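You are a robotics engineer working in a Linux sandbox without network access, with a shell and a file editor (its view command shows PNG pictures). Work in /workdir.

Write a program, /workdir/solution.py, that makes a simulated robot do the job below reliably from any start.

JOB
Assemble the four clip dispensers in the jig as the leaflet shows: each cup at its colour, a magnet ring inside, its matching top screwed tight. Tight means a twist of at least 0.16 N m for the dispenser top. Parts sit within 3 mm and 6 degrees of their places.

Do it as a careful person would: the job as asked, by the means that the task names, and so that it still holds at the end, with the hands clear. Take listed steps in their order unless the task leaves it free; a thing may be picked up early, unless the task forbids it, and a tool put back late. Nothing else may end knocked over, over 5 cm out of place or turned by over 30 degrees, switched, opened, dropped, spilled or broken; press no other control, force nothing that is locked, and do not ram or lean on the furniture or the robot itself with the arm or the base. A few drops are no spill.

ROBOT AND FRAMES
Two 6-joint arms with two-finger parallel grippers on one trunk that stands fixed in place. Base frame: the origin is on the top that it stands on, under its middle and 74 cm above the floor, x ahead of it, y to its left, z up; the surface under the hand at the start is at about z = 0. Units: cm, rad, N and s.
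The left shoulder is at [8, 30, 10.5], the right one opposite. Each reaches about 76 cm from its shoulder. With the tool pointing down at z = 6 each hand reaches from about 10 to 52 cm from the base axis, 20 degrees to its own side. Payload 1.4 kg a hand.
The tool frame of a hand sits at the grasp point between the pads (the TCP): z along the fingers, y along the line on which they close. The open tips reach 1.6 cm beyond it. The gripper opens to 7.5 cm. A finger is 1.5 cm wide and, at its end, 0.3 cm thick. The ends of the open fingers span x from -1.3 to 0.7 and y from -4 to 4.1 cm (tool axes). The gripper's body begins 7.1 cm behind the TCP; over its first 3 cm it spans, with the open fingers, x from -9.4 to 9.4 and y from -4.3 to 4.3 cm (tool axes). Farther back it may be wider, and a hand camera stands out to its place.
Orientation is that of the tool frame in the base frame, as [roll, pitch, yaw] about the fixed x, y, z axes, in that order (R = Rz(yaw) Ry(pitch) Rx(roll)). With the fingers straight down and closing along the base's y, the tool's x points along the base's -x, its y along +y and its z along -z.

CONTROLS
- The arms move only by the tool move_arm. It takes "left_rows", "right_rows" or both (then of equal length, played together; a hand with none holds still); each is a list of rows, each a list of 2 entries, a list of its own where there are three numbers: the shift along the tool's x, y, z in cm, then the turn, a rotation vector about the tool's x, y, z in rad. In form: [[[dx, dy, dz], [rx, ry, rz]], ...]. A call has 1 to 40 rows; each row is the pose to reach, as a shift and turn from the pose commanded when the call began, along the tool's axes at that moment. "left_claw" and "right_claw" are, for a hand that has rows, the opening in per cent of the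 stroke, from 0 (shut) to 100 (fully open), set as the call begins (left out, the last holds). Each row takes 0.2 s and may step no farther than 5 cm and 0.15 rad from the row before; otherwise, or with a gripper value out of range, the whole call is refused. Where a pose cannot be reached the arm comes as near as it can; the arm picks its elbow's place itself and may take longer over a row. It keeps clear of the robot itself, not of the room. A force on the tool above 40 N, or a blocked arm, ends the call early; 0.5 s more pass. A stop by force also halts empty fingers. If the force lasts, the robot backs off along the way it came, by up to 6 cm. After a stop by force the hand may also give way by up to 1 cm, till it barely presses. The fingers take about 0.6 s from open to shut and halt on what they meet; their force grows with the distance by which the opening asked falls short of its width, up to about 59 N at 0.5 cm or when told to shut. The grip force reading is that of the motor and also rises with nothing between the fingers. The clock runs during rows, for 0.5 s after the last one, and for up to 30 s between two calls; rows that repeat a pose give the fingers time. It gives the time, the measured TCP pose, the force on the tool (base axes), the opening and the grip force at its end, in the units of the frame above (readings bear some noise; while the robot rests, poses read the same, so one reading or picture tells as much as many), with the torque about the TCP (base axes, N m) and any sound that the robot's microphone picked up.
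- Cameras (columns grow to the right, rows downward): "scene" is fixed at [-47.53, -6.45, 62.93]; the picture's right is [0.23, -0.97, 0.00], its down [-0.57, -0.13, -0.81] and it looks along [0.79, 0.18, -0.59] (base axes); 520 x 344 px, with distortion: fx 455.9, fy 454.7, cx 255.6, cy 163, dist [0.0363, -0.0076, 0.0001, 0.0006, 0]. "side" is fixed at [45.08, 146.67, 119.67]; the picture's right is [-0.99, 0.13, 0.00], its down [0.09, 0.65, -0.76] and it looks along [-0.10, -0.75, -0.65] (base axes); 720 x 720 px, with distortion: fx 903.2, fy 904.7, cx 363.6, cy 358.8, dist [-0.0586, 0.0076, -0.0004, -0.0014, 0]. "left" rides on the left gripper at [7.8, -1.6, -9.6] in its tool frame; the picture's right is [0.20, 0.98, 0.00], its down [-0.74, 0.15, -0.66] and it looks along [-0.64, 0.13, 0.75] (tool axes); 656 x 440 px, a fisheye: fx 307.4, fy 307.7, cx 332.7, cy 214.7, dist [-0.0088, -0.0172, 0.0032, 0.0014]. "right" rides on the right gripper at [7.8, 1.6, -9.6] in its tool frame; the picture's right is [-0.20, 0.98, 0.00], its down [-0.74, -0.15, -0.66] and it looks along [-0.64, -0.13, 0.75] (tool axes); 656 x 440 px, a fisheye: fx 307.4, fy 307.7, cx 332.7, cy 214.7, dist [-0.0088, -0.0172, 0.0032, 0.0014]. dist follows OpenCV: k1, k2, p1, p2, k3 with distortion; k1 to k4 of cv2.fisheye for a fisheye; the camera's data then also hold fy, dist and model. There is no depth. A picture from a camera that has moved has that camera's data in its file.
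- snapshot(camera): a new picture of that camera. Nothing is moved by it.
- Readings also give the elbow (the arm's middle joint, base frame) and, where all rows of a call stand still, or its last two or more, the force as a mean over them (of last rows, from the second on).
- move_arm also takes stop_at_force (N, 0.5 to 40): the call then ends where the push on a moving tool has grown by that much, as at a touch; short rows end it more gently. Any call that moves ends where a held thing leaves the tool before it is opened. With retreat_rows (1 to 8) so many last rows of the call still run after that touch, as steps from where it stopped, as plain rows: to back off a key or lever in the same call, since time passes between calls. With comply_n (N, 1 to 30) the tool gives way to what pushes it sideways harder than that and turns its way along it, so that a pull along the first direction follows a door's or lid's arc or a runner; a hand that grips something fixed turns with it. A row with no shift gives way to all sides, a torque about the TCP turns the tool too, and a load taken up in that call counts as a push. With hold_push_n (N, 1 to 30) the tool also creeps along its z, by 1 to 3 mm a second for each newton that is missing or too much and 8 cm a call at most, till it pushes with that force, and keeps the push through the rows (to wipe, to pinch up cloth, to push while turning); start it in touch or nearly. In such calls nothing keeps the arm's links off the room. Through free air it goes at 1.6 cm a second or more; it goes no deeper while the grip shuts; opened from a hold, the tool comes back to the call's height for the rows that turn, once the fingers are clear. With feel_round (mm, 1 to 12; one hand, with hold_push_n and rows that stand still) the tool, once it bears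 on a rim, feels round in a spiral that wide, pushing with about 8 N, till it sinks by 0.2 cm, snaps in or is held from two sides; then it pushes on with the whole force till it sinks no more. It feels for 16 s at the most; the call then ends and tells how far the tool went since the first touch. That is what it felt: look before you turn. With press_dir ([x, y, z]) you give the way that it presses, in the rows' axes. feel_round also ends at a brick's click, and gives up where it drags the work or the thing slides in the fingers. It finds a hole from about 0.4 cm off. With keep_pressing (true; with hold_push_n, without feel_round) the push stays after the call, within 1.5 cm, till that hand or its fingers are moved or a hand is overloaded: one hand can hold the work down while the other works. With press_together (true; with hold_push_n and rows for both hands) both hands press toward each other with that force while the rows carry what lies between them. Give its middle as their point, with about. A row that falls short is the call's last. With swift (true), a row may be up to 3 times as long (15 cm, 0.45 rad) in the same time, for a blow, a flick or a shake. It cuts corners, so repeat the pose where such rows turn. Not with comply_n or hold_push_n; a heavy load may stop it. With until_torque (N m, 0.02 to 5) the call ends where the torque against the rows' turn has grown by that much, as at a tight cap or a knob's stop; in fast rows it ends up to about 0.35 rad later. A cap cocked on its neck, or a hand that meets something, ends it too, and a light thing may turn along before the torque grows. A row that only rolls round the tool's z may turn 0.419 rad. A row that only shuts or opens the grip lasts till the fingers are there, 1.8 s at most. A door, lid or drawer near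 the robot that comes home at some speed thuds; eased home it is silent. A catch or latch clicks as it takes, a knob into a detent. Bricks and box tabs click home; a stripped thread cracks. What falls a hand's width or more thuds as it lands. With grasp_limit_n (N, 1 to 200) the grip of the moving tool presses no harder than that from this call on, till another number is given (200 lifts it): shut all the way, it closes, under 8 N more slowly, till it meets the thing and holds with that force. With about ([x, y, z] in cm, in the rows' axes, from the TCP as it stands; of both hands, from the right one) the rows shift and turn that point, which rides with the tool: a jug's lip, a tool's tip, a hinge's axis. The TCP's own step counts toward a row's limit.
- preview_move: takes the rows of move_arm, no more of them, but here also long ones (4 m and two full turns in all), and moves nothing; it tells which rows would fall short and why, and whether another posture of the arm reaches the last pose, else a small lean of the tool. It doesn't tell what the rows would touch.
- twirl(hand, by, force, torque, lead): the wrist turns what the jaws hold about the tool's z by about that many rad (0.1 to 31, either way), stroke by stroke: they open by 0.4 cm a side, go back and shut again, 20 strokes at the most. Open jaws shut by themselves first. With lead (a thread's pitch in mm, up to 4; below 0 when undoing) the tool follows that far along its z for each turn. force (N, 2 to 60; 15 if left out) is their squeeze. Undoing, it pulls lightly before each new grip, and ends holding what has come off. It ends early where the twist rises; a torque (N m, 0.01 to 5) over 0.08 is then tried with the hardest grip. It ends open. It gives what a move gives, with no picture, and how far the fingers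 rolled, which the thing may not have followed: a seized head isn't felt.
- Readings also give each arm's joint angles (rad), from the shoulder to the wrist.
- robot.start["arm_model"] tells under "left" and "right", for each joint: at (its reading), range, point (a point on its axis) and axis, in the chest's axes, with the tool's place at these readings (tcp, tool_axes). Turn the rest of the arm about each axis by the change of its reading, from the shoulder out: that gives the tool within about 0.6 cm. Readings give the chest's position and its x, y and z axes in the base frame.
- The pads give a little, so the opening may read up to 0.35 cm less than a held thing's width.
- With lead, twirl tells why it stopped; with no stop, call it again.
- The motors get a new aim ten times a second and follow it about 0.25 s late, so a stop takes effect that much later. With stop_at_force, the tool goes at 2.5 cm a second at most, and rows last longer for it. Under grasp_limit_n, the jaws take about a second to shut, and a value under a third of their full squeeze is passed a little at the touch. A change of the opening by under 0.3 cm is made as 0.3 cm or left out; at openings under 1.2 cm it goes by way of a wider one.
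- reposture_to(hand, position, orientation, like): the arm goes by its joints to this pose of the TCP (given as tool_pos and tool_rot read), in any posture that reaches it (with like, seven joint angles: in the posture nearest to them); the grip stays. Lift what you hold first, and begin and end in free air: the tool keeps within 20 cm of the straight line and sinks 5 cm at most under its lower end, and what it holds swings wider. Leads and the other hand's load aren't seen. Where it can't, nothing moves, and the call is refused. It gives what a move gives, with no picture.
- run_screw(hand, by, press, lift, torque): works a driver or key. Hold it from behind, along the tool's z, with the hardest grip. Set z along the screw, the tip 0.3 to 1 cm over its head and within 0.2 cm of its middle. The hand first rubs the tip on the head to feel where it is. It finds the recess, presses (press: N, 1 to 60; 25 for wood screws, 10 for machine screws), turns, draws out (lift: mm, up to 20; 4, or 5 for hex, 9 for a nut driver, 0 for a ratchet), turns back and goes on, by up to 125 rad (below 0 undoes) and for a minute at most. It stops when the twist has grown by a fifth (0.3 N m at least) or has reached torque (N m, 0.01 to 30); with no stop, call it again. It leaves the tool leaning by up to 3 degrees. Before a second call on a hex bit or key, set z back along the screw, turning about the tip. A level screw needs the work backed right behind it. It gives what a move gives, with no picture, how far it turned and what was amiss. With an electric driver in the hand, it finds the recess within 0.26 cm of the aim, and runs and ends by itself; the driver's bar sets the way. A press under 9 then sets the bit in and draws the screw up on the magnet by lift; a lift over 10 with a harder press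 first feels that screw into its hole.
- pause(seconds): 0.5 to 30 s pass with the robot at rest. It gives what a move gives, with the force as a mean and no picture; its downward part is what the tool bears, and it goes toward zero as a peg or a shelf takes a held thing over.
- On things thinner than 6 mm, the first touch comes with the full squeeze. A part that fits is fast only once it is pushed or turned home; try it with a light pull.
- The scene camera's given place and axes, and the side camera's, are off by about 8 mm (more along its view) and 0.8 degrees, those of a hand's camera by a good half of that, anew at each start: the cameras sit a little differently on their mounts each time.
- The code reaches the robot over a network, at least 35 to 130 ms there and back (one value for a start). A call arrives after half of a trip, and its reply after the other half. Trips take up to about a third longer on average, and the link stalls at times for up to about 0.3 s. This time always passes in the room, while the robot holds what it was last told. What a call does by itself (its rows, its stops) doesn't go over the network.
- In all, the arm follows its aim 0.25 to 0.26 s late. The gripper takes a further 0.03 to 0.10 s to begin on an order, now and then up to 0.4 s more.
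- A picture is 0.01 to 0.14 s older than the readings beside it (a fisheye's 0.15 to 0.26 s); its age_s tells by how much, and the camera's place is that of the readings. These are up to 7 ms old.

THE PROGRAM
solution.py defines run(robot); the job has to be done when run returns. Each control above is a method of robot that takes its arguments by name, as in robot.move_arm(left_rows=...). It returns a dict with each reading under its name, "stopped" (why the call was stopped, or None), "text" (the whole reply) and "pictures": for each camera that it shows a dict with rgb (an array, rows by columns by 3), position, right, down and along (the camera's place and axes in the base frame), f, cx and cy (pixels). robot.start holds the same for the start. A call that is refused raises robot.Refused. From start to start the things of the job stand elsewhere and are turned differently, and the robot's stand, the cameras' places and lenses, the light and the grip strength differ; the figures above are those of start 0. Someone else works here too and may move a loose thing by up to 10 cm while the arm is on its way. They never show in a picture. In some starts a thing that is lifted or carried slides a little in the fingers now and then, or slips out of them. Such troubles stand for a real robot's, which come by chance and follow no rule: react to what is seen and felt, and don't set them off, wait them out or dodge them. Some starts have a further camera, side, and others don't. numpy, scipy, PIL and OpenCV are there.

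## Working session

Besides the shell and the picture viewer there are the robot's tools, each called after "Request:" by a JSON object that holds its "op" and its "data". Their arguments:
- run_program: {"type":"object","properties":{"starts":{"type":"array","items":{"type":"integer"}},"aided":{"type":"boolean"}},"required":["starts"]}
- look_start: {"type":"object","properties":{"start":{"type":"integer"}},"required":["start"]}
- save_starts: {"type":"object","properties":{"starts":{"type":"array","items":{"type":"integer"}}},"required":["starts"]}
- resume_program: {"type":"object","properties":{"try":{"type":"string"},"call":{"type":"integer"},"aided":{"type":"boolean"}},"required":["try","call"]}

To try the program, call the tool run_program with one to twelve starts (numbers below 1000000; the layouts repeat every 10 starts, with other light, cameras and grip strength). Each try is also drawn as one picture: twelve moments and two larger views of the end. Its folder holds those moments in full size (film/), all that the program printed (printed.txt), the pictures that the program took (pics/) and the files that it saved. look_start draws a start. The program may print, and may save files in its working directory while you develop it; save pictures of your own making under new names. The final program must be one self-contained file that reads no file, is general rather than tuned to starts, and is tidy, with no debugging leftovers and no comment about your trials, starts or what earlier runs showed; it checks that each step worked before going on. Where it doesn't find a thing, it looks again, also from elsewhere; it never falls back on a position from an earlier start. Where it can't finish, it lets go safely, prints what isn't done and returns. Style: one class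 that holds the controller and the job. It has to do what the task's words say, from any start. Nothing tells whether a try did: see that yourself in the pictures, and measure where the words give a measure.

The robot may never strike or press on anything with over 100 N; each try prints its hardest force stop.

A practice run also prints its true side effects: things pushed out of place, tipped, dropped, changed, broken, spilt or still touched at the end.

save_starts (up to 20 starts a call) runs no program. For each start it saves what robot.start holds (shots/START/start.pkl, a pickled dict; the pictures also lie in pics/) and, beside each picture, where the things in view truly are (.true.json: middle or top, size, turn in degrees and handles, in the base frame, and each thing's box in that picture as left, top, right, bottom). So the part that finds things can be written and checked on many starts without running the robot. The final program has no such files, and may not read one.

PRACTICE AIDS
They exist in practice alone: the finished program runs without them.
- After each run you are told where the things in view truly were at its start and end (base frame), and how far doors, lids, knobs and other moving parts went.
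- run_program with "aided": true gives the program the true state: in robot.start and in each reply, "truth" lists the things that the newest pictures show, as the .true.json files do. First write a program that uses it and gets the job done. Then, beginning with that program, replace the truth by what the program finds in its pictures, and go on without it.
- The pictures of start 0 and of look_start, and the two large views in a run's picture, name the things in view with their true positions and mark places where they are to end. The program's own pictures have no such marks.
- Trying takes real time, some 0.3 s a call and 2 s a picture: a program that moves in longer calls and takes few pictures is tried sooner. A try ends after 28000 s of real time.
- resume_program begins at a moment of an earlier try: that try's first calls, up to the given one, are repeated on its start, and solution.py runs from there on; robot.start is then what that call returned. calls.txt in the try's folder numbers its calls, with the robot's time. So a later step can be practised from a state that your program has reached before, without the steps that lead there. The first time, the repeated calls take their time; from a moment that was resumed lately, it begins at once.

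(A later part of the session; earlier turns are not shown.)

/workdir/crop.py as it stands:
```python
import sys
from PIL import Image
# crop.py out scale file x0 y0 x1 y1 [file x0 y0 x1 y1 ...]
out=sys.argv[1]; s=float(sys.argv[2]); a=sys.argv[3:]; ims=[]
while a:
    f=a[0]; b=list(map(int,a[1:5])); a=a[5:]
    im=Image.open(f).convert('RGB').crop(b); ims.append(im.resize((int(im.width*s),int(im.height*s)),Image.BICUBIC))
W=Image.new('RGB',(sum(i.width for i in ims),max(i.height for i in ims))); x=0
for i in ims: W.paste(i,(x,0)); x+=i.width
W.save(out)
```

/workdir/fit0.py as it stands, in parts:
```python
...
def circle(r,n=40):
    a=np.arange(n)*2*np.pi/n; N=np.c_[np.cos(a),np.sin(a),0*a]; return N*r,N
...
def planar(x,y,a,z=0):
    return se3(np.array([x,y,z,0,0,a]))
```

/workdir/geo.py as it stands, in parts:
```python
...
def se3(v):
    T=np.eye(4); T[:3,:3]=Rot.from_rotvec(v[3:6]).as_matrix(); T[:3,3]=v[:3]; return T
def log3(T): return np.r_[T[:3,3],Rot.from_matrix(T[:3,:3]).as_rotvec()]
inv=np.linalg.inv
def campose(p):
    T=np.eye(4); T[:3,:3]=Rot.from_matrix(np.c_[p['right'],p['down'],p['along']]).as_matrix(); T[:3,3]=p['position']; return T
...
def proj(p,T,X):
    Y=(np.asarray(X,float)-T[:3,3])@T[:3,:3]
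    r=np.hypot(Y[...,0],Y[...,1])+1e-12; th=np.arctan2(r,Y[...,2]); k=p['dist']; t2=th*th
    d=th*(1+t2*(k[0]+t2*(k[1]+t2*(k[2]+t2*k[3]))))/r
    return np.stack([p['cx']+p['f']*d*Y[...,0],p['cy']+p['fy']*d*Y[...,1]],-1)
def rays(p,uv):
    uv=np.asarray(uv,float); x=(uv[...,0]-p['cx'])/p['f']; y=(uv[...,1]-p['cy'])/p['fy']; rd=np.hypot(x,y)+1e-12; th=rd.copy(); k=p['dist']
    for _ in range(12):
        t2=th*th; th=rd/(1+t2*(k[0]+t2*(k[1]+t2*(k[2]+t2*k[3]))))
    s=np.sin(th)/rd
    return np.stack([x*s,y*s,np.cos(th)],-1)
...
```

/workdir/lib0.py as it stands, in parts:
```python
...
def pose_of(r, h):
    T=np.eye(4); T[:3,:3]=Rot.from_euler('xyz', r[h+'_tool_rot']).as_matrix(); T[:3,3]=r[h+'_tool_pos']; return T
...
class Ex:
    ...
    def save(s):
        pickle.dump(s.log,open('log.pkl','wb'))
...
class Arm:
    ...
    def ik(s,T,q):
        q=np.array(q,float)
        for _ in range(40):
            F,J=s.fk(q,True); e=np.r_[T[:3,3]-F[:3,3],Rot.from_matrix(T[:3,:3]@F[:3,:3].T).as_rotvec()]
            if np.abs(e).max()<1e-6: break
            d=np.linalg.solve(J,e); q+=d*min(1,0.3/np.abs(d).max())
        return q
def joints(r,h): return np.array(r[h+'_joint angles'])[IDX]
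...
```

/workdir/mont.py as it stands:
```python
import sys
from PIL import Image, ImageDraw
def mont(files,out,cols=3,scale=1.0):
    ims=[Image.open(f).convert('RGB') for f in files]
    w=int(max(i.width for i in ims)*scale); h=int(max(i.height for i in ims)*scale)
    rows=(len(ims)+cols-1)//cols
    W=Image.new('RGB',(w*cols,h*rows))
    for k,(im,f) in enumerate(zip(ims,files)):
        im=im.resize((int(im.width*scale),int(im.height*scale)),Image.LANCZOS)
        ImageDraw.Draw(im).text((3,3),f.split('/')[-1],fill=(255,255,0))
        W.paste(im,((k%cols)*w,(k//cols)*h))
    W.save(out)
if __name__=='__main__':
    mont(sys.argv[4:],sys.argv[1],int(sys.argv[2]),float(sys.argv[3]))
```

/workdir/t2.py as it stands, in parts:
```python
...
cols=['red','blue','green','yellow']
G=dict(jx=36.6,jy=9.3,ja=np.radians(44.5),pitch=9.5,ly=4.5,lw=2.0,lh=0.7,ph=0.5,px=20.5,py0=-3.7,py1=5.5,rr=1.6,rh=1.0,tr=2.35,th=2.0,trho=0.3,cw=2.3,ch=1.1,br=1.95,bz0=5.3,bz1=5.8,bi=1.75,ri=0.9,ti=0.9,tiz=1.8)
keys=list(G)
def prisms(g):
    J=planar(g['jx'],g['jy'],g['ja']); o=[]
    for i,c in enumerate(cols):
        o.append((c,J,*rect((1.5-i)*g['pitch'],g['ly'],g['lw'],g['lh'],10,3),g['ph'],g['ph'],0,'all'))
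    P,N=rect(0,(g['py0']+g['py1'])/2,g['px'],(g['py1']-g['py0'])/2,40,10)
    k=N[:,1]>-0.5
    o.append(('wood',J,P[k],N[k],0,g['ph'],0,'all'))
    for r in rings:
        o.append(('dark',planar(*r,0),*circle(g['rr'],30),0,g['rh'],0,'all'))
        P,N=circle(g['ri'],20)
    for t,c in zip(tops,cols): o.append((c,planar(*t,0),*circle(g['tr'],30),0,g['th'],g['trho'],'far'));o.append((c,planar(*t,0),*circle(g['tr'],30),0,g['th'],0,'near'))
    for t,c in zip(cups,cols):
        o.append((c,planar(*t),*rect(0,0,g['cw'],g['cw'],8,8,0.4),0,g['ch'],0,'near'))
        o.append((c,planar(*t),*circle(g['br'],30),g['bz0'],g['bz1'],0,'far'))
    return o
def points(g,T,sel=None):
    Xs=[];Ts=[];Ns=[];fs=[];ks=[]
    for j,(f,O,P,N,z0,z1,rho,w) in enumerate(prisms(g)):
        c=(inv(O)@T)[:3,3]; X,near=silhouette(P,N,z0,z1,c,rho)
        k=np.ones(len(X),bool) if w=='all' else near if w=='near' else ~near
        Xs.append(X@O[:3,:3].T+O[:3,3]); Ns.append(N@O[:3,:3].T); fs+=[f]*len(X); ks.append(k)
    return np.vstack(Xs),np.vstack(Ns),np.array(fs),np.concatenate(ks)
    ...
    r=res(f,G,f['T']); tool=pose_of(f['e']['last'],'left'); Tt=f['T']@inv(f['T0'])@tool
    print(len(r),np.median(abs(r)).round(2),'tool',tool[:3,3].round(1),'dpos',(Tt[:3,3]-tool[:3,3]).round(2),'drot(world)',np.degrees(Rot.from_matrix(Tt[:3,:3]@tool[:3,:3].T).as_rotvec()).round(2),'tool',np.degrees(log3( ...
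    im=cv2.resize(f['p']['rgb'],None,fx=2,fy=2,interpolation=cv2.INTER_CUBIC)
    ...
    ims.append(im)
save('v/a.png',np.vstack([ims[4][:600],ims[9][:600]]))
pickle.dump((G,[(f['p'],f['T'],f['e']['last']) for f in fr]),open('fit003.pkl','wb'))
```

Request:
{"op": "run_program", "data": {"starts": [0,1]}}

```text
start 0: the program ran to its end; ended at 86 s after 53 calls; force stops 0; side effects: none; picture: runs/004_start0/film.png
truly, at the start (base frame, cm): dispenser cup middle [54.8, 43.9, 2.9], turned -146.0 degrees; magnet ring middle [33.9, 27.8, 0.5], turned -45.0 degrees; dispenser cup middle [57.8, 16.5, 2.9], turned -124.0 degrees; magnet ring middle [36.9, 21.8, 0.5], turned -67.0 degrees; dispenser cup middle [54.1, 28.0, 2.9], turned -101.0 degrees; magnet ring middle [32.5, 17.2, 0.5], turned -36.0 degrees; dispenser cup middle [51.4, 37.3, 2.9], turned -143.0 degrees; magnet ring middle [26.3, 11.0, 0.5], turned -23.0 degrees; dispenser top middle [9.4, -17.6, 1.0], turned -80.0 degrees; dispenser top middle [15.2, 11.4, 1.0], turned -75.0 degrees; dispenser top middle [13.4, -2.5, 1.0], turned -46.0 degrees; dispenser top middle [19.4, -7.2, 1.0], turned -23.0 degrees; leaflet middle [56.6, -8.8, 13.3], turned -136.0 degrees; postal box lid flap middle [55.8, 58.6, 0.2], turned to 0.0 degrees (shut 90.0, open 0.0); postal box left lid wing middle [69.4, 56.9, 0.2], turned to 0.0 degrees (shut 90.0, open 0.0); postal box lid middle [61.9, 64.7, 0.2], turned to 0.0 degrees (shut 90.0, open 0.0)
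truly, at the end (base frame, cm): dispenser cup middle [54.8, 43.9, 2.9], turned -146.0 degrees; magnet ring middle [33.9, 27.8, 0.5], turned -45.0 degrees; dispenser cup middle [57.8, 16.5, 2.9], turned -124.0 degrees; magnet ring middle [36.9, 21.8, 0.5], turned -67.0 degrees; dispenser cup middle [54.1, 28.0, 2.9], turned -101.0 degrees; magnet ring middle [32.5, 17.2, 0.5], turned -36.0 degrees; dispenser cup middle [51.4, 37.3, 2.9], turned -143.0 degrees; magnet ring middle [26.3, 11.0, 0.5], turned -23.0 degrees; dispenser top middle [9.4, -17.6, 1.0], turned -80.0 degrees; dispenser top middle [15.2, 11.4, 1.0], turned -75.0 degrees; dispenser top middle [13.4, -2.5, 1.0], turned -46.0 degrees; dispenser top middle [19.4, -7.2, 1.0], turned -23.0 degrees; leaflet middle [56.6, -8.8, 13.3], turned -136.0 degrees
truly, parts that move: postal box lid flap turns from 90 (shut) to 0 (open) degrees: 0 at the start, 0 to 0 on the way, 0 at the end; postal box left lid wing turns from 90 (shut) to 0 (open) degrees: 0 at the start, 0 to 0 on the way, 0 at the end; postal box lid turns from 90 (shut) to 0 (open) degrees: 0 at the start, 0 to 0 on the way, 0 at the end
.9   1.83] lag [ 0.48  1.19 -1.13  1.26  1.1   1.17] pos [ 0.04 -0.    0.11] [-2.3, 1.2, -0.9]
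dither 1.8 12 1 cmd [0. 0. 0. 0. 0. 0.] q [ 0.23  0.9  -0.43  0.25  0.29  0.28] lag [-0.23 -0.9   0.43 -0.25 -0.29 -0.28] pos [ 0.07 -0.04 -0.31] [1.7, -1.3, 0.3]
away cmd [-3. -3.  3. -3. -3. -3.] q [-2.58 -1.62  1.97 -1.76 -1.83 -1.72] lag [-0.42 -1.38  1.03 -1.24 -1.17 -1.28] pos [-0.04  0.07 -0.23] [2.0, -0.6, 2.0]
dither 1.8 12 1 cmd [0. 0. 0. 0. 0. 0.] q [-0.   -0.71  0.77 -0.33 -0.11 -0.41] lag [ 0.    0.71 -0.77  0.33  0.11  0.41] pos [-0.17  0.11  0.07] [-0.8, 0.0, -1.0]
away cmd [ 3.  3. -3.  3.  3.  3.] q [ 2.58  1.99 -1.87  1.97  1.78  1.89] lag [ 0.42  1.01 -1.13  1.03  1.22  1.11] pos [-0.08 -0.01 -0.04] [-1.7, 1.6, -0.8]
dither 1.8 6 2 cmd [0. 0. 0. 0. 0. 0.] q [ 0.11 -0.02  0.37 -0.04  0.12 -0.01] lag [-0.11  0.02 -0.37  0.04 -0.12  0.01] pos [-0.14  0.07 -0.13] [-1.6, 0.0, -1.9]
away cmd [-3. -3.  3. -3. -3. -3.] q [-2.52 -1.39  1.97 -1.87 -1.83 -1.72] lag [-0.48 -1.61  1.03 -1.13 -1.17 -1.28] pos [-0.03  0.01 -0.34] [1.6, -0.6, 1.0]
dither 1.8 6 2 cmd [0. 0. 0. 0. 0. 0.] q [-0.    0.27  0.25 -0.15  0.   -0.01] lag [ 0.   -0.27 -0.25  0.15 -0.    0.01] pos [-0.    0.03 -0.25] [0.5, 0.9, 0.1]
away cmd [ 3.  3. -3.  3.  3.  3.] q [ 2.69  1.99 -2.15  1.85  1.9   1.89] lag [ 0.31  1.01 -0.85  1.15  1.1   1.11] pos [ 0.   -0.11  0.08] [-1.7, 1.2, -1.5]
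dither 1.5 12 2 cmd [0. 0. 0. 0. 0. 0.] q [ 0.23  0.38 -0.15  0.13  0.12  0.11] lag [-0.23 -0.38  0.15 -0.13 -0.12 -0.11] pos [-0.05 -0.06 -0.14] [-0.2, 0.1, -0.8]
away cmd [-3. -3.  3. -3. -3. -3.] q [-2.52 -1.51  1.86 -1.64 -1.83 -1.61] lag [-0.48 -1.49  1.14 -1.36 -1.17 -1.39] pos [-0.09  0.   -0.21] [2.8, -0.3, 0.2]
dither 1.5 12 2 cmd [0. 0. 0. 0. 0. 0.] q [-0.   -0.02 -0.03  0.36  0.   -0.01] lag [ 0.    0.02  0.03 -0.36 -0.    0.01] pos [-0.09  0.08  0.01] [0.0, 0.6, -0.4]
away cmd [ 3.  3. -3.  3.  3.  3.] q [ 2.92  2.1  -2.15  2.48  2.41  2.23] lag [ 0.08  0.9  -0.85  0.52  0.59  0.77] pos [-0.15  0.05  0.07] [-2.7, 1.7, -0.4]
dither 3 16 1 cmd [0. 0. 0. 0. 0. 0.] q [0.11 0.38 0.14 0.07 0.12 0.28] lag [-0.11 -0.38 -0.14 -0.07 -0.12 -0.28] pos [-0.12 -0.   -0.23] [0.3, -0.6, -1.0]
away cmd [-3. -3.  3. -3. -3. -3.] q [-2.52 -1.51  1.74 -1.53 -1.71 -1.38] lag [-0.48 -1.49  1.26 -1.47 -1.29 -1.62] pos [-0.09  0.03 -0.2 ] [2.8, -0.7, 1.5]
dither 3 16 1 cmd [0. 0. 0. 0. 0. 0.] q [ 0.11 -0.31  0.14 -0.15  0.12 -0.12] lag [-0.11  0.31 -0.14  0.15 -0.12  0.12] pos [-0.02 -0.01  0.13] [-0.2, 0.4, -0.2]

start 1: the program ran to its end; ended at 86 s after 53 calls; force stops 0; side effects: none; picture: runs/004_start1/film.png
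truly, at the start (base frame, cm): dispenser cup middle [45.2, 40.4, 2.9], turned -113.0 degrees; magnet ring middle [25.8, 29.9, 0.5], turned -57.0 degrees; dispenser cup middle [54.6, 15.8, 2.9], turned -147.0 degrees; magnet ring middle [31.5, 21.4, 0.5], turned -76.0 degrees; dispenser cup middle [64.3, 37.3, 2.9], turned -154.0 degrees; magnet ring middle [28.5, 16.1, 0.5], turned -60.0 degrees; dispenser cup middle [51.7, 28.4, 2.9], turned -124.0 degrees; magnet ring middle [19.4, 3.0, 0.5], turned -23.0 degrees; dispenser top middle [25.3, -17.3, 1.0], turned -12.0 degrees; dispenser top middle [12.4, 0.4, 1.0], turned -32.0 degrees; dispenser top middle [18.8, -5.9, 1.0], turned -69.0 degrees; dispenser top middle [8.1, -9.8, 1.0], turned -39.0 degrees; postal box lid flap middle [55.8, 58.6, 0.2], turned to 0.0 degrees (shut 90.0, open 0.0); leaflet middle [58.0, -4.2, 13.3], turned -139.0 degrees; postal box left lid wing middle [69.4, 56.9, 0.2], turned to 0.0 degrees (shut 90.0, open 0.0); postal box lid middle [61.9, 64.7, 0.2], turned to 0.0 degrees (shut 90.0, open 0.0)
truly, at the end (base frame, cm): dispenser cup middle [45.2, 40.4, 2.9], turned -113.0 degrees; magnet ring middle [25.8, 29.9, 0.5], turned -57.0 degrees; dispenser cup middle [54.6, 15.8, 2.9], turned -147.0 degrees; magnet ring middle [31.5, 21.4, 0.5], turned -76.0 degrees; dispenser cup middle [64.3, 37.3, 2.9], turned -154.0 degrees; magnet ring middle [28.5, 16.1, 0.5], turned -60.0 degrees; dispenser cup middle [51.7, 28.4, 2.9], turned -124.0 degrees; magnet ring middle [19.4, 3.0, 0.5], turned -23.0 degrees; dispenser top middle [25.3, -17.3, 1.0], turned -12.0 degrees; dispenser top middle [12.4, 0.4, 1.0], turned -32.0 degrees; dispenser top middle [18.8, -5.9, 1.0], turned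 -69.0 degrees; dispenser top middle [8.1, -9.8, 1.0], turned -39.0 degrees; leaflet middle [58.0, -4.2, 13.3], turned -139.0 degrees
truly, parts that move: postal box lid flap turns from 90 (shut) to 0 (open) degrees: 0 at the start, 0 to 0 on the way, 0 at the end; postal box left lid wing turns from 90 (shut) to 0 (open) degrees: 0 at the start, 0 to 0 on the way, 0 at the end; postal box lid turns from 90 (shut) to 0 (open) degrees: 0 at the start, 0 to 0 on the way, 0 at the end
] lag [ 0.45  1.03 -1.14  1.08  1.22  1.31] pos [-0.03 -0.    0.05] [-1.2, 0.9, -0.7]
dither 1.8 12 1 cmd [0. 0. 0. 0. 0. 0.] q [ 0.08  0.88 -0.37  0.32  0.52  0.26] lag [-0.08 -0.88  0.37 -0.32 -0.52 -0.26] pos [ 0.09  0.04 -0.27] [1.1, -0.9, 1.1]
away cmd [-3. -3.  3. -3. -3. -3.] q [-2.84 -1.64  1.63 -1.29 -1.71 -1.92] lag [-0.16 -1.36  1.37 -1.71 -1.29 -1.08] pos [-0.04  0.2  -0.06] [2.2, -0.6, 0.6]
dither 1.8 12 1 cmd [0. 0. 0. 0. 0. 0.] q [-0.03 -0.61  0.54 -0.31 -0.28 -0.54] lag [ 0.03  0.61 -0.54  0.31  0.28  0.54] pos [-0.13 -0.01  0.11] [-1.7, 0.8, -0.6]
away cmd [ 3.  3. -3.  3.  3.  3.] q [ 2.66  1.97 -1.58  1.69  1.78  1.81] lag [ 0.34  1.03 -1.42  1.31  1.22  1.19] pos [-0.1  -0.07 -0.09] [-1.8, 1.1, -0.8]
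dither 1.8 6 2 cmd [0. 0. 0. 0. 0. 0.] q [ 0.08  0.19  0.14 -0.08  0.18  0.09] lag [-0.08 -0.19 -0.14  0.08 -0.18 -0.09] pos [-0.02 -0.03 -0.13] [-0.8, 0.7, -0.9]
away cmd [-3. -3.  3. -3. -3. -3.] q [-2.84 -1.41  1.75 -1.8  -2.11 -2.15] lag [-0.16 -1.59  1.25 -1.2  -0.89 -0.85] pos [ 0.1   0.03 -0.2 ] [2.0, -1.5, 1.0]
dither 1.8 6 2 cmd [0. 0. 0. 0. 0. 0.] q [-0.14  0.08  0.31  0.03  0.01 -0.2 ] lag [ 0.14 -0.08 -0.31 -0.03 -0.01  0.2 ] pos [-0.07  0.16 -0.15] [0.4, -0.1, 1.0]
away cmd [ 3.  3. -3.  3.  3.  3.] q [ 2.55  1.97 -1.86  1.69  1.78  1.58] lag [ 0.45  1.03 -1.14  1.31  1.22  1.42] pos [ 0.03 -0.05  0.  ] [-2.3, -0.4, -0.7]
dither 1.5 12 2 cmd [0. 0. 0. 0. 0. 0.] q [-0.03  0.25 -0.2   0.32  0.12  0.09] lag [ 0.03 -0.25  0.2  -0.32 -0.12 -0.09] pos [-0.02  0.05 -0.05] [-0.5, 0.2, 0.0]
away cmd [-3. -3.  3. -3. -3. -3.] q [-2.84 -1.75  1.92 -1.51 -1.83 -1.75] lag [-0.16 -1.25  1.08 -1.49 -1.17 -1.25] pos [-0.13  0.2  -0.15] [1.8, -1.7, 0.4]
dither 1.5 12 2 cmd [0. 0. 0. 0. 0. 0.] q [-0.03 -0.15  0.14  0.09  0.12  0.09] lag [ 0.03  0.15 -0.14 -0.09 -0.12 -0.09] pos [-0.09  0.06  0.01] [-0.1, 0.0, -0.1]
away cmd [ 3.  3. -3.  3.  3.  3.] q [ 2.55  2.09 -2.09  1.92  1.78  1.69] lag [ 0.45  0.91 -0.91  1.08  1.22  1.31] pos [ 0.03 -0.02  0.04] [-1.6, 1.1, -1.4]
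dither 3 16 1 cmd [0. 0. 0. 0. 0. 0.] q [ 0.08  0.6  -0.26  0.32  0.18 -0.03] lag [-0.08 -0.6   0.26 -0.32 -0.18  0.03] pos [ 0.02  0.02 -0.15] [1.0, -0.1, 0.3]
away cmd [-3. -3.  3. -3. -3. -3.] q [-2.61 -1.52  1.52 -1.29 -1.6  -1.63] lag [-0.39 -1.48  1.48 -1.71 -1.4  -1.37] pos [-0.02  0.13 -0.11] [1.5, -1.3, -0.1]
dither 3 16 1 cmd [0. 0. 0. 0. 0. 0.] q [-0.03 -0.15  0.03  0.09 -0.11 -0.2 ] lag [ 0.03  0.15 -0.03 -0.09  0.11  0.2 ] pos [-0.02  0.04  0.09] [-0.5, -0.1, -0.1]
```

```bash
cd /workdir; grep -E "sweep|pause" runs/004_start0/printed.txt | sed -E 's/cmd \[ ?([^ ]+)[^]]*\]/\1/; s/pos.*//' 
```

```text
sweep 0. q [-0.12  1.07 -0.66  0.25 -0.63  0.8 ] lag [ 0.12 -1.07  0.66 -0.25  0.63 -0.8 ] 
sweep 0.5 q [-0.    1.18 -0.72  0.36 -0.11  0.8 ] lag [ 0.5  -0.68  0.22  0.14  0.61 -0.3 ] 
sweep 1. q [ 0.51  1.18 -0.72  0.48  0.18  0.91] lag [ 0.49 -0.18 -0.28  0.52  0.82  0.09] 
sweep 1.5 q [ 1.09  1.18 -0.72  0.88  0.92  1.03] lag [ 0.41  0.32 -0.78  0.62  0.58  0.47] 
sweep 2. q [ 1.72  1.18 -0.72  1.28  1.38  1.2 ] lag [ 0.28  0.82 -1.28  0.72  0.62  0.8 ] 
sweep 2.5 q [ 2.12  1.18 -1.06  1.68  1.9   1.89] lag [ 0.38  1.32 -1.44  0.82  0.6   0.61] 
sweep 3. q [ 2.52  2.1  -2.04  2.48  2.3   2.11] lag [ 0.48  0.9  -0.96  0.52  0.7   0.89] 
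sweep 2.5 q [ 2.4   2.1  -2.04  2.54  2.3   2.11] lag [ 0.1   0.4  -0.46 -0.04  0.2   0.39] 
sweep 2. q [ 2.17  1.99 -2.04  2.48  2.18  2.11] lag [-0.17  0.01  0.04 -0.48 -0.18 -0.11] 
sweep 1.5 q [ 1.77  1.99 -2.04  2.37  2.07  2.  ] lag [-0.27 -0.49  0.54 -0.87 -0.57 -0.5 ] 
sweep 1. q [ 1.37  1.99 -2.04  2.14  1.67  1.83] lag [-0.37 -0.99  1.04 -1.14 -0.67 -0.83] 
sweep 0.5 q [ 0.8   1.81 -1.12  1.16  0.98  1.08] lag [-0.3  -1.31  0.62 -0.66 -0.48 -0.58] 
sweep 0. q [ 0.4   1.47 -0.95  0.88  0.58  0.8 ] lag [-0.4  -1.47  0.95 -0.88 -0.58 -0.8 ] 
sweep -0.5 q [-0.17  0.9  -0.32  0.13  0.12  0.28] lag [-0.33 -1.4   0.82 -0.63 -0.62 -0.78] 
sweep -1. q [-0.69  0.38  0.25 -0.44 -0.4  -0.29] lag [-0.31 -1.38  0.75 -0.56 -0.6  -0.71] 
sweep -1.5 q [-0.98  0.1   0.37 -0.73 -0.68 -0.92] lag [-0.52 -1.6   1.13 -0.77 -0.82 -0.58] 
sweep -2. q [-1.49 -0.82  1.34 -1.47 -1.31 -1.09] lag [-0.51 -1.18  0.66 -0.53 -0.69 -0.91] 
sweep -2.5 q [-1.89 -1.11  1.46 -1.64 -1.6  -1.72] lag [-0.61 -1.39  1.04 -0.86 -0.9  -0.78] 
sweep -3. q [-2.52 -1.74  2.03 -2.27 -2.29 -2.01] lag [-0.48 -1.26  0.97 -0.73 -0.71 -0.99] 
sweep -2.5 q [-2.41 -1.74  2.14 -2.33 -2.29 -2.3 ] lag [-0.09 -0.76  0.36 -0.17 -0.21 -0.2 ] 
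sweep -2. q [-2.29 -1.74  2.14 -2.33 -2.29 -2.18] lag [ 0.29 -0.26 -0.14  0.33  0.29  0.18] 
sweep -1.5 q [-2.01 -1.74  2.03 -2.27 -2.23 -2.18] lag [ 0.51  0.24 -0.53  0.77  0.73  0.68] 
sweep -1. q [-1.38 -1.62  2.03 -1.76 -1.71 -1.9 ] lag [ 0.38  0.62 -1.03  0.76  0.71  0.9 ] 
sweep -0.5 q [-1.21 -1.51  1.57 -1.13 -1.43 -1.38] lag [ 0.71  1.01 -1.07  0.63  0.93  0.88] 
sweep 0. q [-0.4  -0.94  1.06 -0.67 -0.91 -0.98] lag [ 0.4   0.94 -1.06  0.67  0.91  0.98] 
pause [-0.17 -0.94  0.94 -0.56 -0.4  -0.52]
pause [-0.17 -0.94  0.94 -0.56 -0.4  -0.52]
pause [-0.12 -0.94  0.88 -0.56 -0.4  -0.52]
```

```bash
cd /workdir
P=runs/003_start0/pics; python3 crop.py v/a.png 8 $P/009_left.png 210 145 260 215 $P/009_left.png 400 175 450 245 $P/033_left.png 310 160 365 230 shots/3/pics/000_right.png 215 175 265 245
python3 - <<'EOF'
from geo import *
for s in range(0,6):
  st=pickle.load(open(f'shots/{s}/start.pkl','rb'))
  for h in ('left','right'):
    p=st['pictures'][h]; X=inv(pose_of(st,h))@campose(p)
    print(s,h,log3(X).round(3),p['f'],p['cx'],p['cy'],p['rgb'].shape,proj(p,X,[[-0.3,-3.75,1.6],[-0.3,3.75,1.6]]).round(0).tolist())
EOF
```

```text
0 left [ 7.847 -1.598 -9.574 -0.601 -0.487  1.301] 307.4 332.7 214.7 (440, 656, 3) [[248.0, 178.0], [407.0, 204.0]]
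0 right [ 7.95   1.531 -9.683 -0.515 -0.632  1.687] 307.4 332.7 214.7 (440, 656, 3) [[260.0, 204.0], [417.0, 178.0]]
1 left [ 7.797 -1.607 -9.587 -0.598 -0.487  1.303] 307.4 332.7 214.7 (440, 656, 3) [[249.0, 177.0], [408.0, 204.0]]
1 right [ 7.764  1.544 -9.663 -0.515 -0.631  1.688] 307.4 332.7 214.7 (440, 656, 3) [[258.0, 202.0], [417.0, 176.0]]
2 left [ 7.824 -1.593 -9.569 -0.599 -0.489  1.304] 307.4 332.7 214.7 (440, 656, 3) [[249.0, 178.0], [408.0, 204.0]]
2 right [ 7.711  1.72  -9.684 -0.512 -0.633  1.69 ] 307.4 332.7 214.7 (440, 656, 3) [[255.0, 201.0], [414.0, 175.0]]
3 left [ 7.835 -1.603 -9.571 -0.599 -0.489  1.302] 307.4 332.7 214.7 (440, 656, 3) [[249.0, 178.0], [408.0, 204.0]]
3 right [ 7.947  1.573 -9.661 -0.515 -0.634  1.689] 307.4 332.7 214.7 (440, 656, 3) [[259.0, 204.0], [417.0, 178.0]]
4 left [ 7.841 -1.648 -9.585 -0.601 -0.488  1.302] 307.4 332.7 214.7 (440, 656, 3) [[250.0, 177.0], [408.0, 204.0]]
4 right [ 7.72   1.556 -9.698 -0.516 -0.632  1.689] 307.4 332.7 214.7 (440, 656, 3) [[258.0, 200.0], [416.0, 174.0]]
5 left [ 7.797 -1.618 -9.579 -0.598 -0.49   1.304] 307.4 332.7 214.7 (440, 656, 3) [[250.0, 177.0], [409.0, 203.0]]
5 right [ 7.685  1.745 -9.702 -0.516 -0.634  1.691] 307.4 332.7 214.7 (440, 656, 3) [[254.0, 200.0], [413.0, 173.0]]
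```

View /workdir/v/a.png

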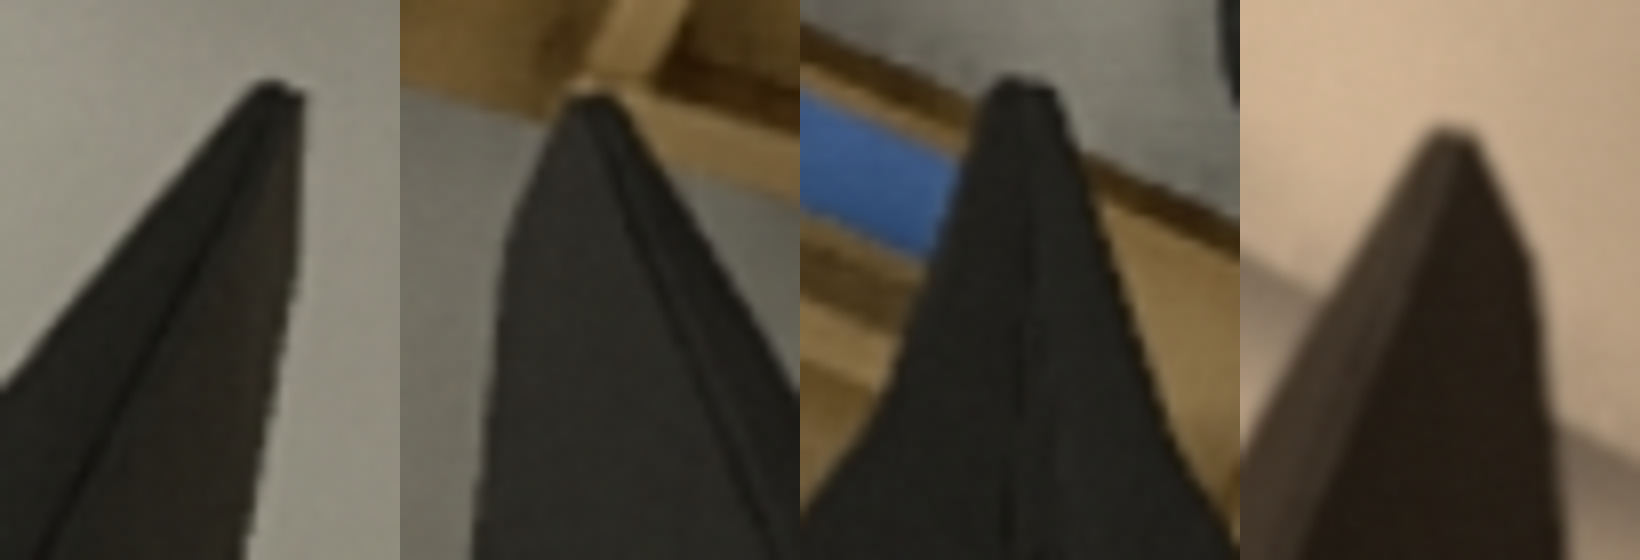

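```bash
cd /workdir; cat > t5.py <<'EOF'
from fit0 import *
def tips(p):
    g=p['rgb'].astype(np.float32).mean(2); out=[]
    for (u0,u1) in ((205,300),(370,460)):
        sub=g[135:235,u0:u1]; bg=np.percentile(sub,75); fg=np.percentile(sub[-20:],10)
        big=cv2.resize(sub,None,fx=8,fy=8,interpolation=cv2.INTER_CUBIC)<(bg+fg)/2
        n,lab,stt,_=cv2.connectedComponentsWithStats(big.astype(np.uint8))
        k=np.bincount(lab[-1])[1:].argmax()+1
        v,u=np.nonzero(lab==k); m=v<v.min()+24
        out.append([(u[m].mean()+0.5)/8-0.5+u0,(v.min()+0.5)/8-0.5+135])
    return np.array(out)
for h in ('right','left'):
  R=[]
  for s in range(20):
    st=pickle.load(open(f'shots/{s}/start.pkl','rb')); p=st['pictures'][h]; X=inv(pose_of(st,h))@campose(p)
    t=tips(p); d=rays(p,t)@X[:3,:3].T
    # points a*d0, b*d1 differ by 7.7 along y
    ab,*_=np.linalg.lstsq(np.c_[-d[0],d[1]],[0,7.75,0],rcond=None)
    mid=X[:3,3]+(ab[0]*d[0]+ab[1]*d[1])/2; R.append(mid)
    print(h,s,t.round(1).tolist(),mid.round(2),(ab[1]*d[1]-ab[0]*d[0]).round(2))
  print(np.median(R,0),np.std(R,0))
EOF
python3 t5.py
```

```text
right 0 [[240.2, 189.7], [417.2, 158.9]] [ 1.11 -0.2   1.01] [0.01 7.75 0.01]
right 1 [[245.2, 183.8], [421.9, 152.3]] [1.08 0.08 1.22] [0.03 7.75 0.02]
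right 2 [[241.9, 191.2], [407.0, 162.1]] [ 0.34 -0.37  1.73] [0.01 7.75 0.01]
right 3 [[240.9, 190.9], [416.9, 160.1]] [ 1.02 -0.19  1.05] [0.01 7.75 0.01]
right 4 [[248.0, 200.3], [417.1, 168.9]] [ 0.14 -0.14  1.22] [0.1  7.75 0.07]
right 5 [[247.8, 196.8], [417.8, 167.9]] [0.19 0.05 1.25] [-0.    7.75 -0.  ]
right 6 [[234.9, 190.8], [416.7, 157.4]] [ 1.21 -0.3   0.69] [0.06 7.75 0.04]
right 7 [[249.1, 194.9], [409.9, 167.4]] [-0.17 -0.37  1.93] [0.01 7.75 0.01]
right 8 [[251.7, 184.1], [420.1, 155.3]] [0.63 0.29 1.76] [-0.01  7.75 -0.01]
right 9 [[230.9, 187.6], [410.2, 154.3]] [ 1.46 -0.48  0.88] [0.04 7.75 0.03]
right 10 [[242.0, 185.8], [406.7, 157.1]] [ 0.55 -0.31  1.89] [-0.02  7.75 -0.01]
right 11 [[241.6, 185.3], [424.9, 155.2]] [1.15 0.15 0.77] [-0.07  7.75 -0.04]
right 12 [[258.2, 193.1], [417.9, 166.3]] [-0.24  0.01  2.16] [-0.01  7.75 -0.01]
right 13 [[255.6, 191.1], [435.7, 160.9]] [0.93 0.7  0.87] [-0.    7.75 -0.  ]
right 14 [[245.7, 191.9], [408.1, 162.9]] [ 0.29 -0.5   1.9 ] [0.03 7.75 0.02]
right 15 [[231.8, 186.7], [406.2, 154.4]] [ 1.24 -0.39  1.18] [0.03 7.75 0.02]
right 16 [[246.6, 195.3], [428.9, 163.9]] [0.79 0.2  0.58] [0.03 7.75 0.02]
right 17 [[235.8, 193.3], [415.3, 161.1]] [ 0.99 -0.38  0.77] [0.04 7.75 0.03]
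right 18 [[247.8, 186.8], [415.0, 157.1]] [ 0.44 -0.09  1.75] [0.02 7.75 0.01]
right 19 [[244.0, 191.3], [418.5, 160.3]] [ 0.97 -0.03  1.09] [0.02 7.75 0.02]
[ 0.8630913  -0.16289187  1.20331381] [0.47879524 0.29385742 0.47255838]
left 0 [[244.1, 154.8], [423.7, 186.1]] [ 1.21 -0.01  1.05] [0.02 7.75 0.01]
left 1 [[233.1, 134.6], [446.1, 165.2]] [ 2.94 -0.17 -0.28] [0.28 7.74 0.15]
left 2 [[210.3, 134.6], [410.8, 195.2]] [ 2.14 -1.16 -0.34] [-0.84  7.62 -0.51]
left 3 [[232.8, 134.6], [409.7, 180.9]] [ 1.54 -0.69  1.32] [-0.56  7.7  -0.32]
left 4 [[243.7, 154.2], [458.3, 177.8]] [ 2.66  0.32 -0.74] [0.49 7.71 0.29]
left 5 [[247.9, 164.1], [416.9, 192.9]] [ 0.4  -0.    1.56] [0.   7.75 0.  ]
left 6 [[223.5, 134.6], [412.4, 189.8]] [ 1.86 -0.87  0.37] [-0.77  7.65 -0.45]
left 7 [[221.0, 134.6], [412.4, 187.2]] [ 1.95 -0.95  0.3 ] [-0.66  7.67 -0.39]
left 8 [[223.4, 134.6], [444.2, 159.3]] [ 3.13 -0.46 -0.53] [0.48 7.71 0.25]
left 9 [[219.1, 134.6], [453.9, 149.3]] [ 3.67 -0.44 -1.02] [0.83 7.64 0.42]
left 10 [[235.2, 134.6], [414.9, 187.1]] [ 1.62 -0.55  0.91] [-0.75  7.65 -0.43]
left 11 [[228.6, 134.6], [446.2, 164.6]] [ 3.04 -0.34 -0.48] [0.3  7.73 0.16]
left 12 [[240.0, 155.6], [417.3, 185.3]] [ 1.03 -0.28  1.22] [0.03 7.75 0.02]
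left 13 [[224.8, 134.6], [413.4, 193.7]] [ 1.85 -0.8   0.22] [-0.89  7.61 -0.53]
left 14 [[216.2, 134.6], [410.7, 197.3]] [ 1.99 -1.06 -0.11] [-0.94  7.59 -0.58]
left 15 [[212.7, 134.6], [406.4, 185.9]] [ 1.94 -1.22  0.23] [-0.62  7.68 -0.37]
left 16 [[221.9, 134.6], [407.7, 202.2]] [ 1.71 -0.99  0.05] [-1.17  7.5  -0.72]
left 17 [[222.8, 134.6], [414.0, 198.1]] [ 1.91 -0.84 -0.03] [-1.    7.57 -0.6 ]
left 18 [[221.8, 134.6], [444.4, 151.4]] [ 3.3  -0.54 -0.55] [0.72 7.66 0.37]
left 19 [[215.1, 134.6], [450.9, 146.2]] [ 3.72 -0.58 -1.04] [0.91 7.61 0.46]
[ 1.94601067 -0.56381964  0.01156624] [0.86890898 0.40813816 0.75436968]
```

```bash
cd /workdir; cat > t6.py <<'EOF'
from fit0 import *
G,fr=pickle.load(open('fit003.pkl','rb'))
X=se3(np.array([7.83,-1.61,-9.58,-0.600,-0.488,1.302]))
X[:3,3]+=np.array([0.68,0,1.45])-[1.21,-0.01,1.05]
rows=[]
p=fr[9][0]; s=60
ims=[]
for y in (-3.75,3.75):
    xs=np.arange(2,-8,-1/s); zs=np.arange(-8,3,1/s); A,B=np.meshgrid(xs,zs)
    uv=proj(p,X,np.stack([A,A*0+y,B],-1)).astype(np.float32)
    im=cv2.remap(p['rgb'],uv[...,0],uv[...,1],cv2.INTER_CUBIC); im=(255*(im/255.)**0.5).astype(np.uint8)
    for x in range(-7,3): cv2.line(im,(int((2-x)*s),0),(int((2-x)*s),2000),(255,0,255) if x==0 else (0,120,0),1)
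    for z in range(-7,3): cv2.line(im,(0,int((z+8)*s)),(2000,int((z+8)*s)),(255,0,255) if z==0 else (0,120,0),1)
    ims.append(im)
im=cv2.imread('runs/003_start0/pics/036_side.png')[...,::-1]
ims.append(cv2.resize(im[230:450,220:420],(600,660),interpolation=cv2.INTER_CUBIC))
save('v/a.png',np.hstack(ims))
EOF
python3 t6.py
```

```text
(no output)
```

View /workdir/v/a.png

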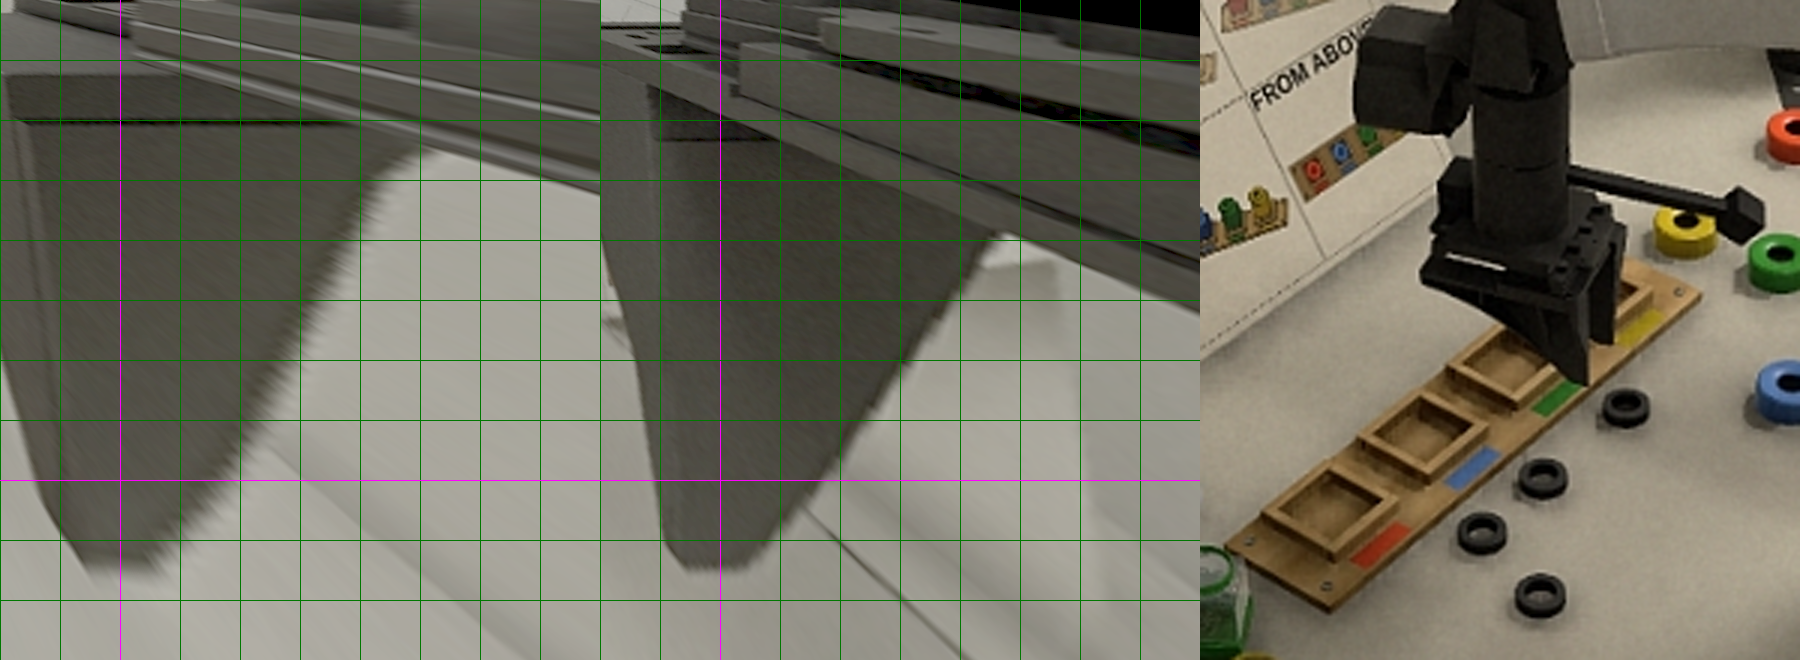

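```bash
cd /workdir; cat > t7.py <<'EOF'
from fit0 import *
from lib0 import Arm,joints
np.set_printoptions(suppress=True,linewidth=200)
G,fr=pickle.load(open('fit003.pkl','rb'))
st=pickle.load(open('shots/0/start.pkl','rb')); A=Arm(st,'left')
X=se3(np.array([7.83,-1.61,-9.58,-0.600,-0.488,1.302]))
X[:3,3]+=np.array([0.68,0,1.45])-[1.21,-0.01,1.05]
prev=joints(st,'left')
for p,T,last in fr:
    q=joints(last,'left'); Tt=T@inv(X); d=A.ik(Tt,q)-q; R=pose_of(last,'left')
    print(np.degrees(q).round(0),'delta',np.degrees(d).round(2),'dir',np.sign(np.degrees(q-prev).round(0)),'dpos',(Tt[:3,3]-R[:3,3]).round(2)); prev=q
EOF
python3 t7.py
```

```text
[ 8. 23. 71. 87. 89.  7.] delta [-0.55 -0.91  1.45 -1.54 -1.48 -0.68] dir [ 1. -1. -1.  1.  0.  1.] dpos [ 0.06 -0.09 -0.13]
[24. 22. 75. 83. 90. 23.] delta [-0.34 -0.85  1.38 -1.2  -1.1  -0.48] dir [ 1. -1.  1. -1.  0.  1.] dpos [-0.11 -0.06 -0.1 ]
[42. 22. 79. 79. 89.  3.] delta [-0.19 -0.5   1.23 -0.98 -0.9   0.19] dir [ 1.  0.  1. -1.  0. -1.] dpos [-0.16 -0.06 -0.22]
[56. 28. 71. 81. 89. 15.] delta [ 0.01 -0.43  1.6  -1.51 -0.67 -0.41] dir [ 1.  1. -1.  1.  0.  1.] dpos [-0.1  -0.1  -0.39]
[32. 28. 80. 73. 90. -7.] delta [-0.27 -0.77  1.42 -1.11 -1.07  0.16] dir [-1.  0.  1. -1.  0. -1.] dpos [-0.23 -0.08 -0.14]
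[25. 23. 89. 70. 90. 63.] delta [-0.12 -0.93  1.53 -1.3  -0.87 -0.79] dir [-1. -1.  1. -1.  0.  1.] dpos [-0.25 -0.09 -0.1 ]
[ 18.  31.  74.  74.  90. -21.] delta [-0.17 -0.7   1.23 -1.03 -1.18  0.11] dir [-1.  1. -1.  1.  0. -1.] dpos [-0.12 -0.2  -0.09]
[  5.  14. 104.  63.  90.   4.] delta [-0.3  -0.63  0.72 -0.66 -1.27 -0.78] dir [-1. -1.  1. -1.  0.  1.] dpos [-0.09 -0.11 -0.03]
[ 5. 19. 85. 48. 92.  4.] delta [-0.26 -1.01  1.41 -0.96 -1.53 -0.57] dir [-1.  1. -1. -1.  1.  0.] dpos [-0.26 -0.19  0.02]
[ 3. 27. 81. 44. 92.  3.] delta [-0.46 -0.6   0.9  -0.35 -1.73 -0.71] dir [-1.  1. -1. -1.  0. -1.] dpos [-0.23 -0.1   0.02]
[-10.  27.  72.  69.  92.   6.] delta [-0.48 -0.84  1.14 -1.4  -1.55 -0.72] dir [-1.  0. -1.  1.  0.  1.] dpos [ 0.11 -0.06  0.07]
[23.  9. 84. 87. 90. -5.] delta [-0.27 -0.55  0.64 -0.86 -1.02 -0.05] dir [ 1. -1.  1.  1. -1. -1.] dpos [ 0.01 -0.18 -0.09]
[ 59.   1. 104.  75.  90.   1.] delta [ 0.05 -0.35  1.05 -0.7  -0.64  0.04] dir [ 1. -1.  1. -1. -1.  1.] dpos [-0.32  0.03 -0.29]
[23.  6. 95. 79. 90. -5.] delta [-0.1  -0.66  0.81 -0.88 -1.04 -0.28] dir [-1.  1. -1.  1.  1. -1.] dpos [-0.11 -0.24 -0.09]
[23.  6. 95. 79. 90. -5.] delta [-0.13 -0.73  0.9  -0.9  -1.06 -0.29] dir [0. 0. 0. 0. 0. 0.] dpos [-0.11 -0.23 -0.1 ]
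```

```bash
cd /workdir; python3 - <<'EOF'
s=open('t2.py').read()
s=s.replace("""        P,N=circle(g['ri'],20)
""","""        P,N=circle(g['ri'],20)
        o.append(('dark',planar(*r,0),P,-N,g['riz0'],g['riz1'],0,'all'))
""")
s=s.replace("*circle(g['rr'],30),0,g['rh'],0,'all'))","*circle(g['rr'],30),g['rz0'],g['rh'],0,'all'))")
s=s.replace("o.append((c,planar(*t,0),*circle(g['tr'],30),0,g['th'],0,'near'))","o.append((c,planar(*t,0),*circle(g['tr'],30),0,g['th'],0,'near'));P,N=circle(g['ti'],20);o.append((c,planar(*t,0),P,-N,g['tiz0'],g['tiz'],0,'all'))")
s=s.replace("0,g['ch'],0,'near'))","g['cz0'],g['ch'],0,'all'))").replace("g['bz0'],g['bz1'],0,'far'))","g['bz0'],g['bz1'],0,'all'));P,N=circle(g['bi'],30);o.append((c,planar(*t),P,-N,g['biz0'],g['biz1'],0,'all'))")
s=s.replace("G=dict(jx=36.6","G=dict(jx=36.6",1).replace("keys=list(G)","G.update(pickle.load(open('fit003.pkl','rb'))[0]);G.update(riz0=0,riz1=0.8,rz0=0,tiz0=1.4,tiz=1.6,cz0=0,biz0=5.2,biz1=5.7,bz0=5.2,bi=1.68,ch=1.1,ri=0.95)\nkeys=list(G)")
s=s.replace("open('fit003.pkl','wb')","open('fit003b.pkl','wb')")
s=s.replace("    print(len(r)","    0 and print(len(r)")
s=s.replace("save('v/a.png',np.vstack([ims[4][:600],ims[9][:600]]))","""
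def zoom(i,x0,y0,x1,y1,s=6):
    f=fr[i]; im=cv2.resize(f['p']['rgb'][y0:y1,x0:x1],None,fx=s,fy=s,interpolation=cv2.INTER_CUBIC)
    X,N,fs,k=points(G,f['T'])
    for u in proj(f['p'],f['T'],X[k]): cv2.circle(im,tuple(((u-[x0,y0]+0.5)*s-0.5).round().astype(int).tolist()),2,(255,0,255),-1)
    return im
save('v/a.png',np.hstack([zoom(9,290,35,410,190),zoom(12,275,0,375,155),zoom(7,310,70,395,225)]))
""")
open('t2b.py','w').write(s)
EOF
python3 t2b.py | tail -2
```

```text
7 0.18349896371365987
{'jx': 37.151, 'jy': 9.511, 'ja': 0.786, 'pitch': 9.002, 'ly': 4.722, 'lw': 2.202, 'lh': 0.703, 'ph': 0.858, 'px': 19.452, 'py0': -4.366, 'py1': 5.689, 'rr': 1.598, 'rh': 0.835, 'tr': 2.285, 'th': 1.804, 'trho': -0.017, 'cw': 2.266, 'ch': 1.276, 'br': 1.869, 'bz0': 5.244, 'bz1': 5.746, 'bi': 1.611, 'ri': 0.968, 'ti': 0.961, 'tiz': 1.769, 'riz0': -0.001, 'riz1': 0.917, 'rz0': 0.077, 'tiz0': 1.663, 'cz0': 0.083, 'biz0': 5.404, 'biz1': 5.69}
```

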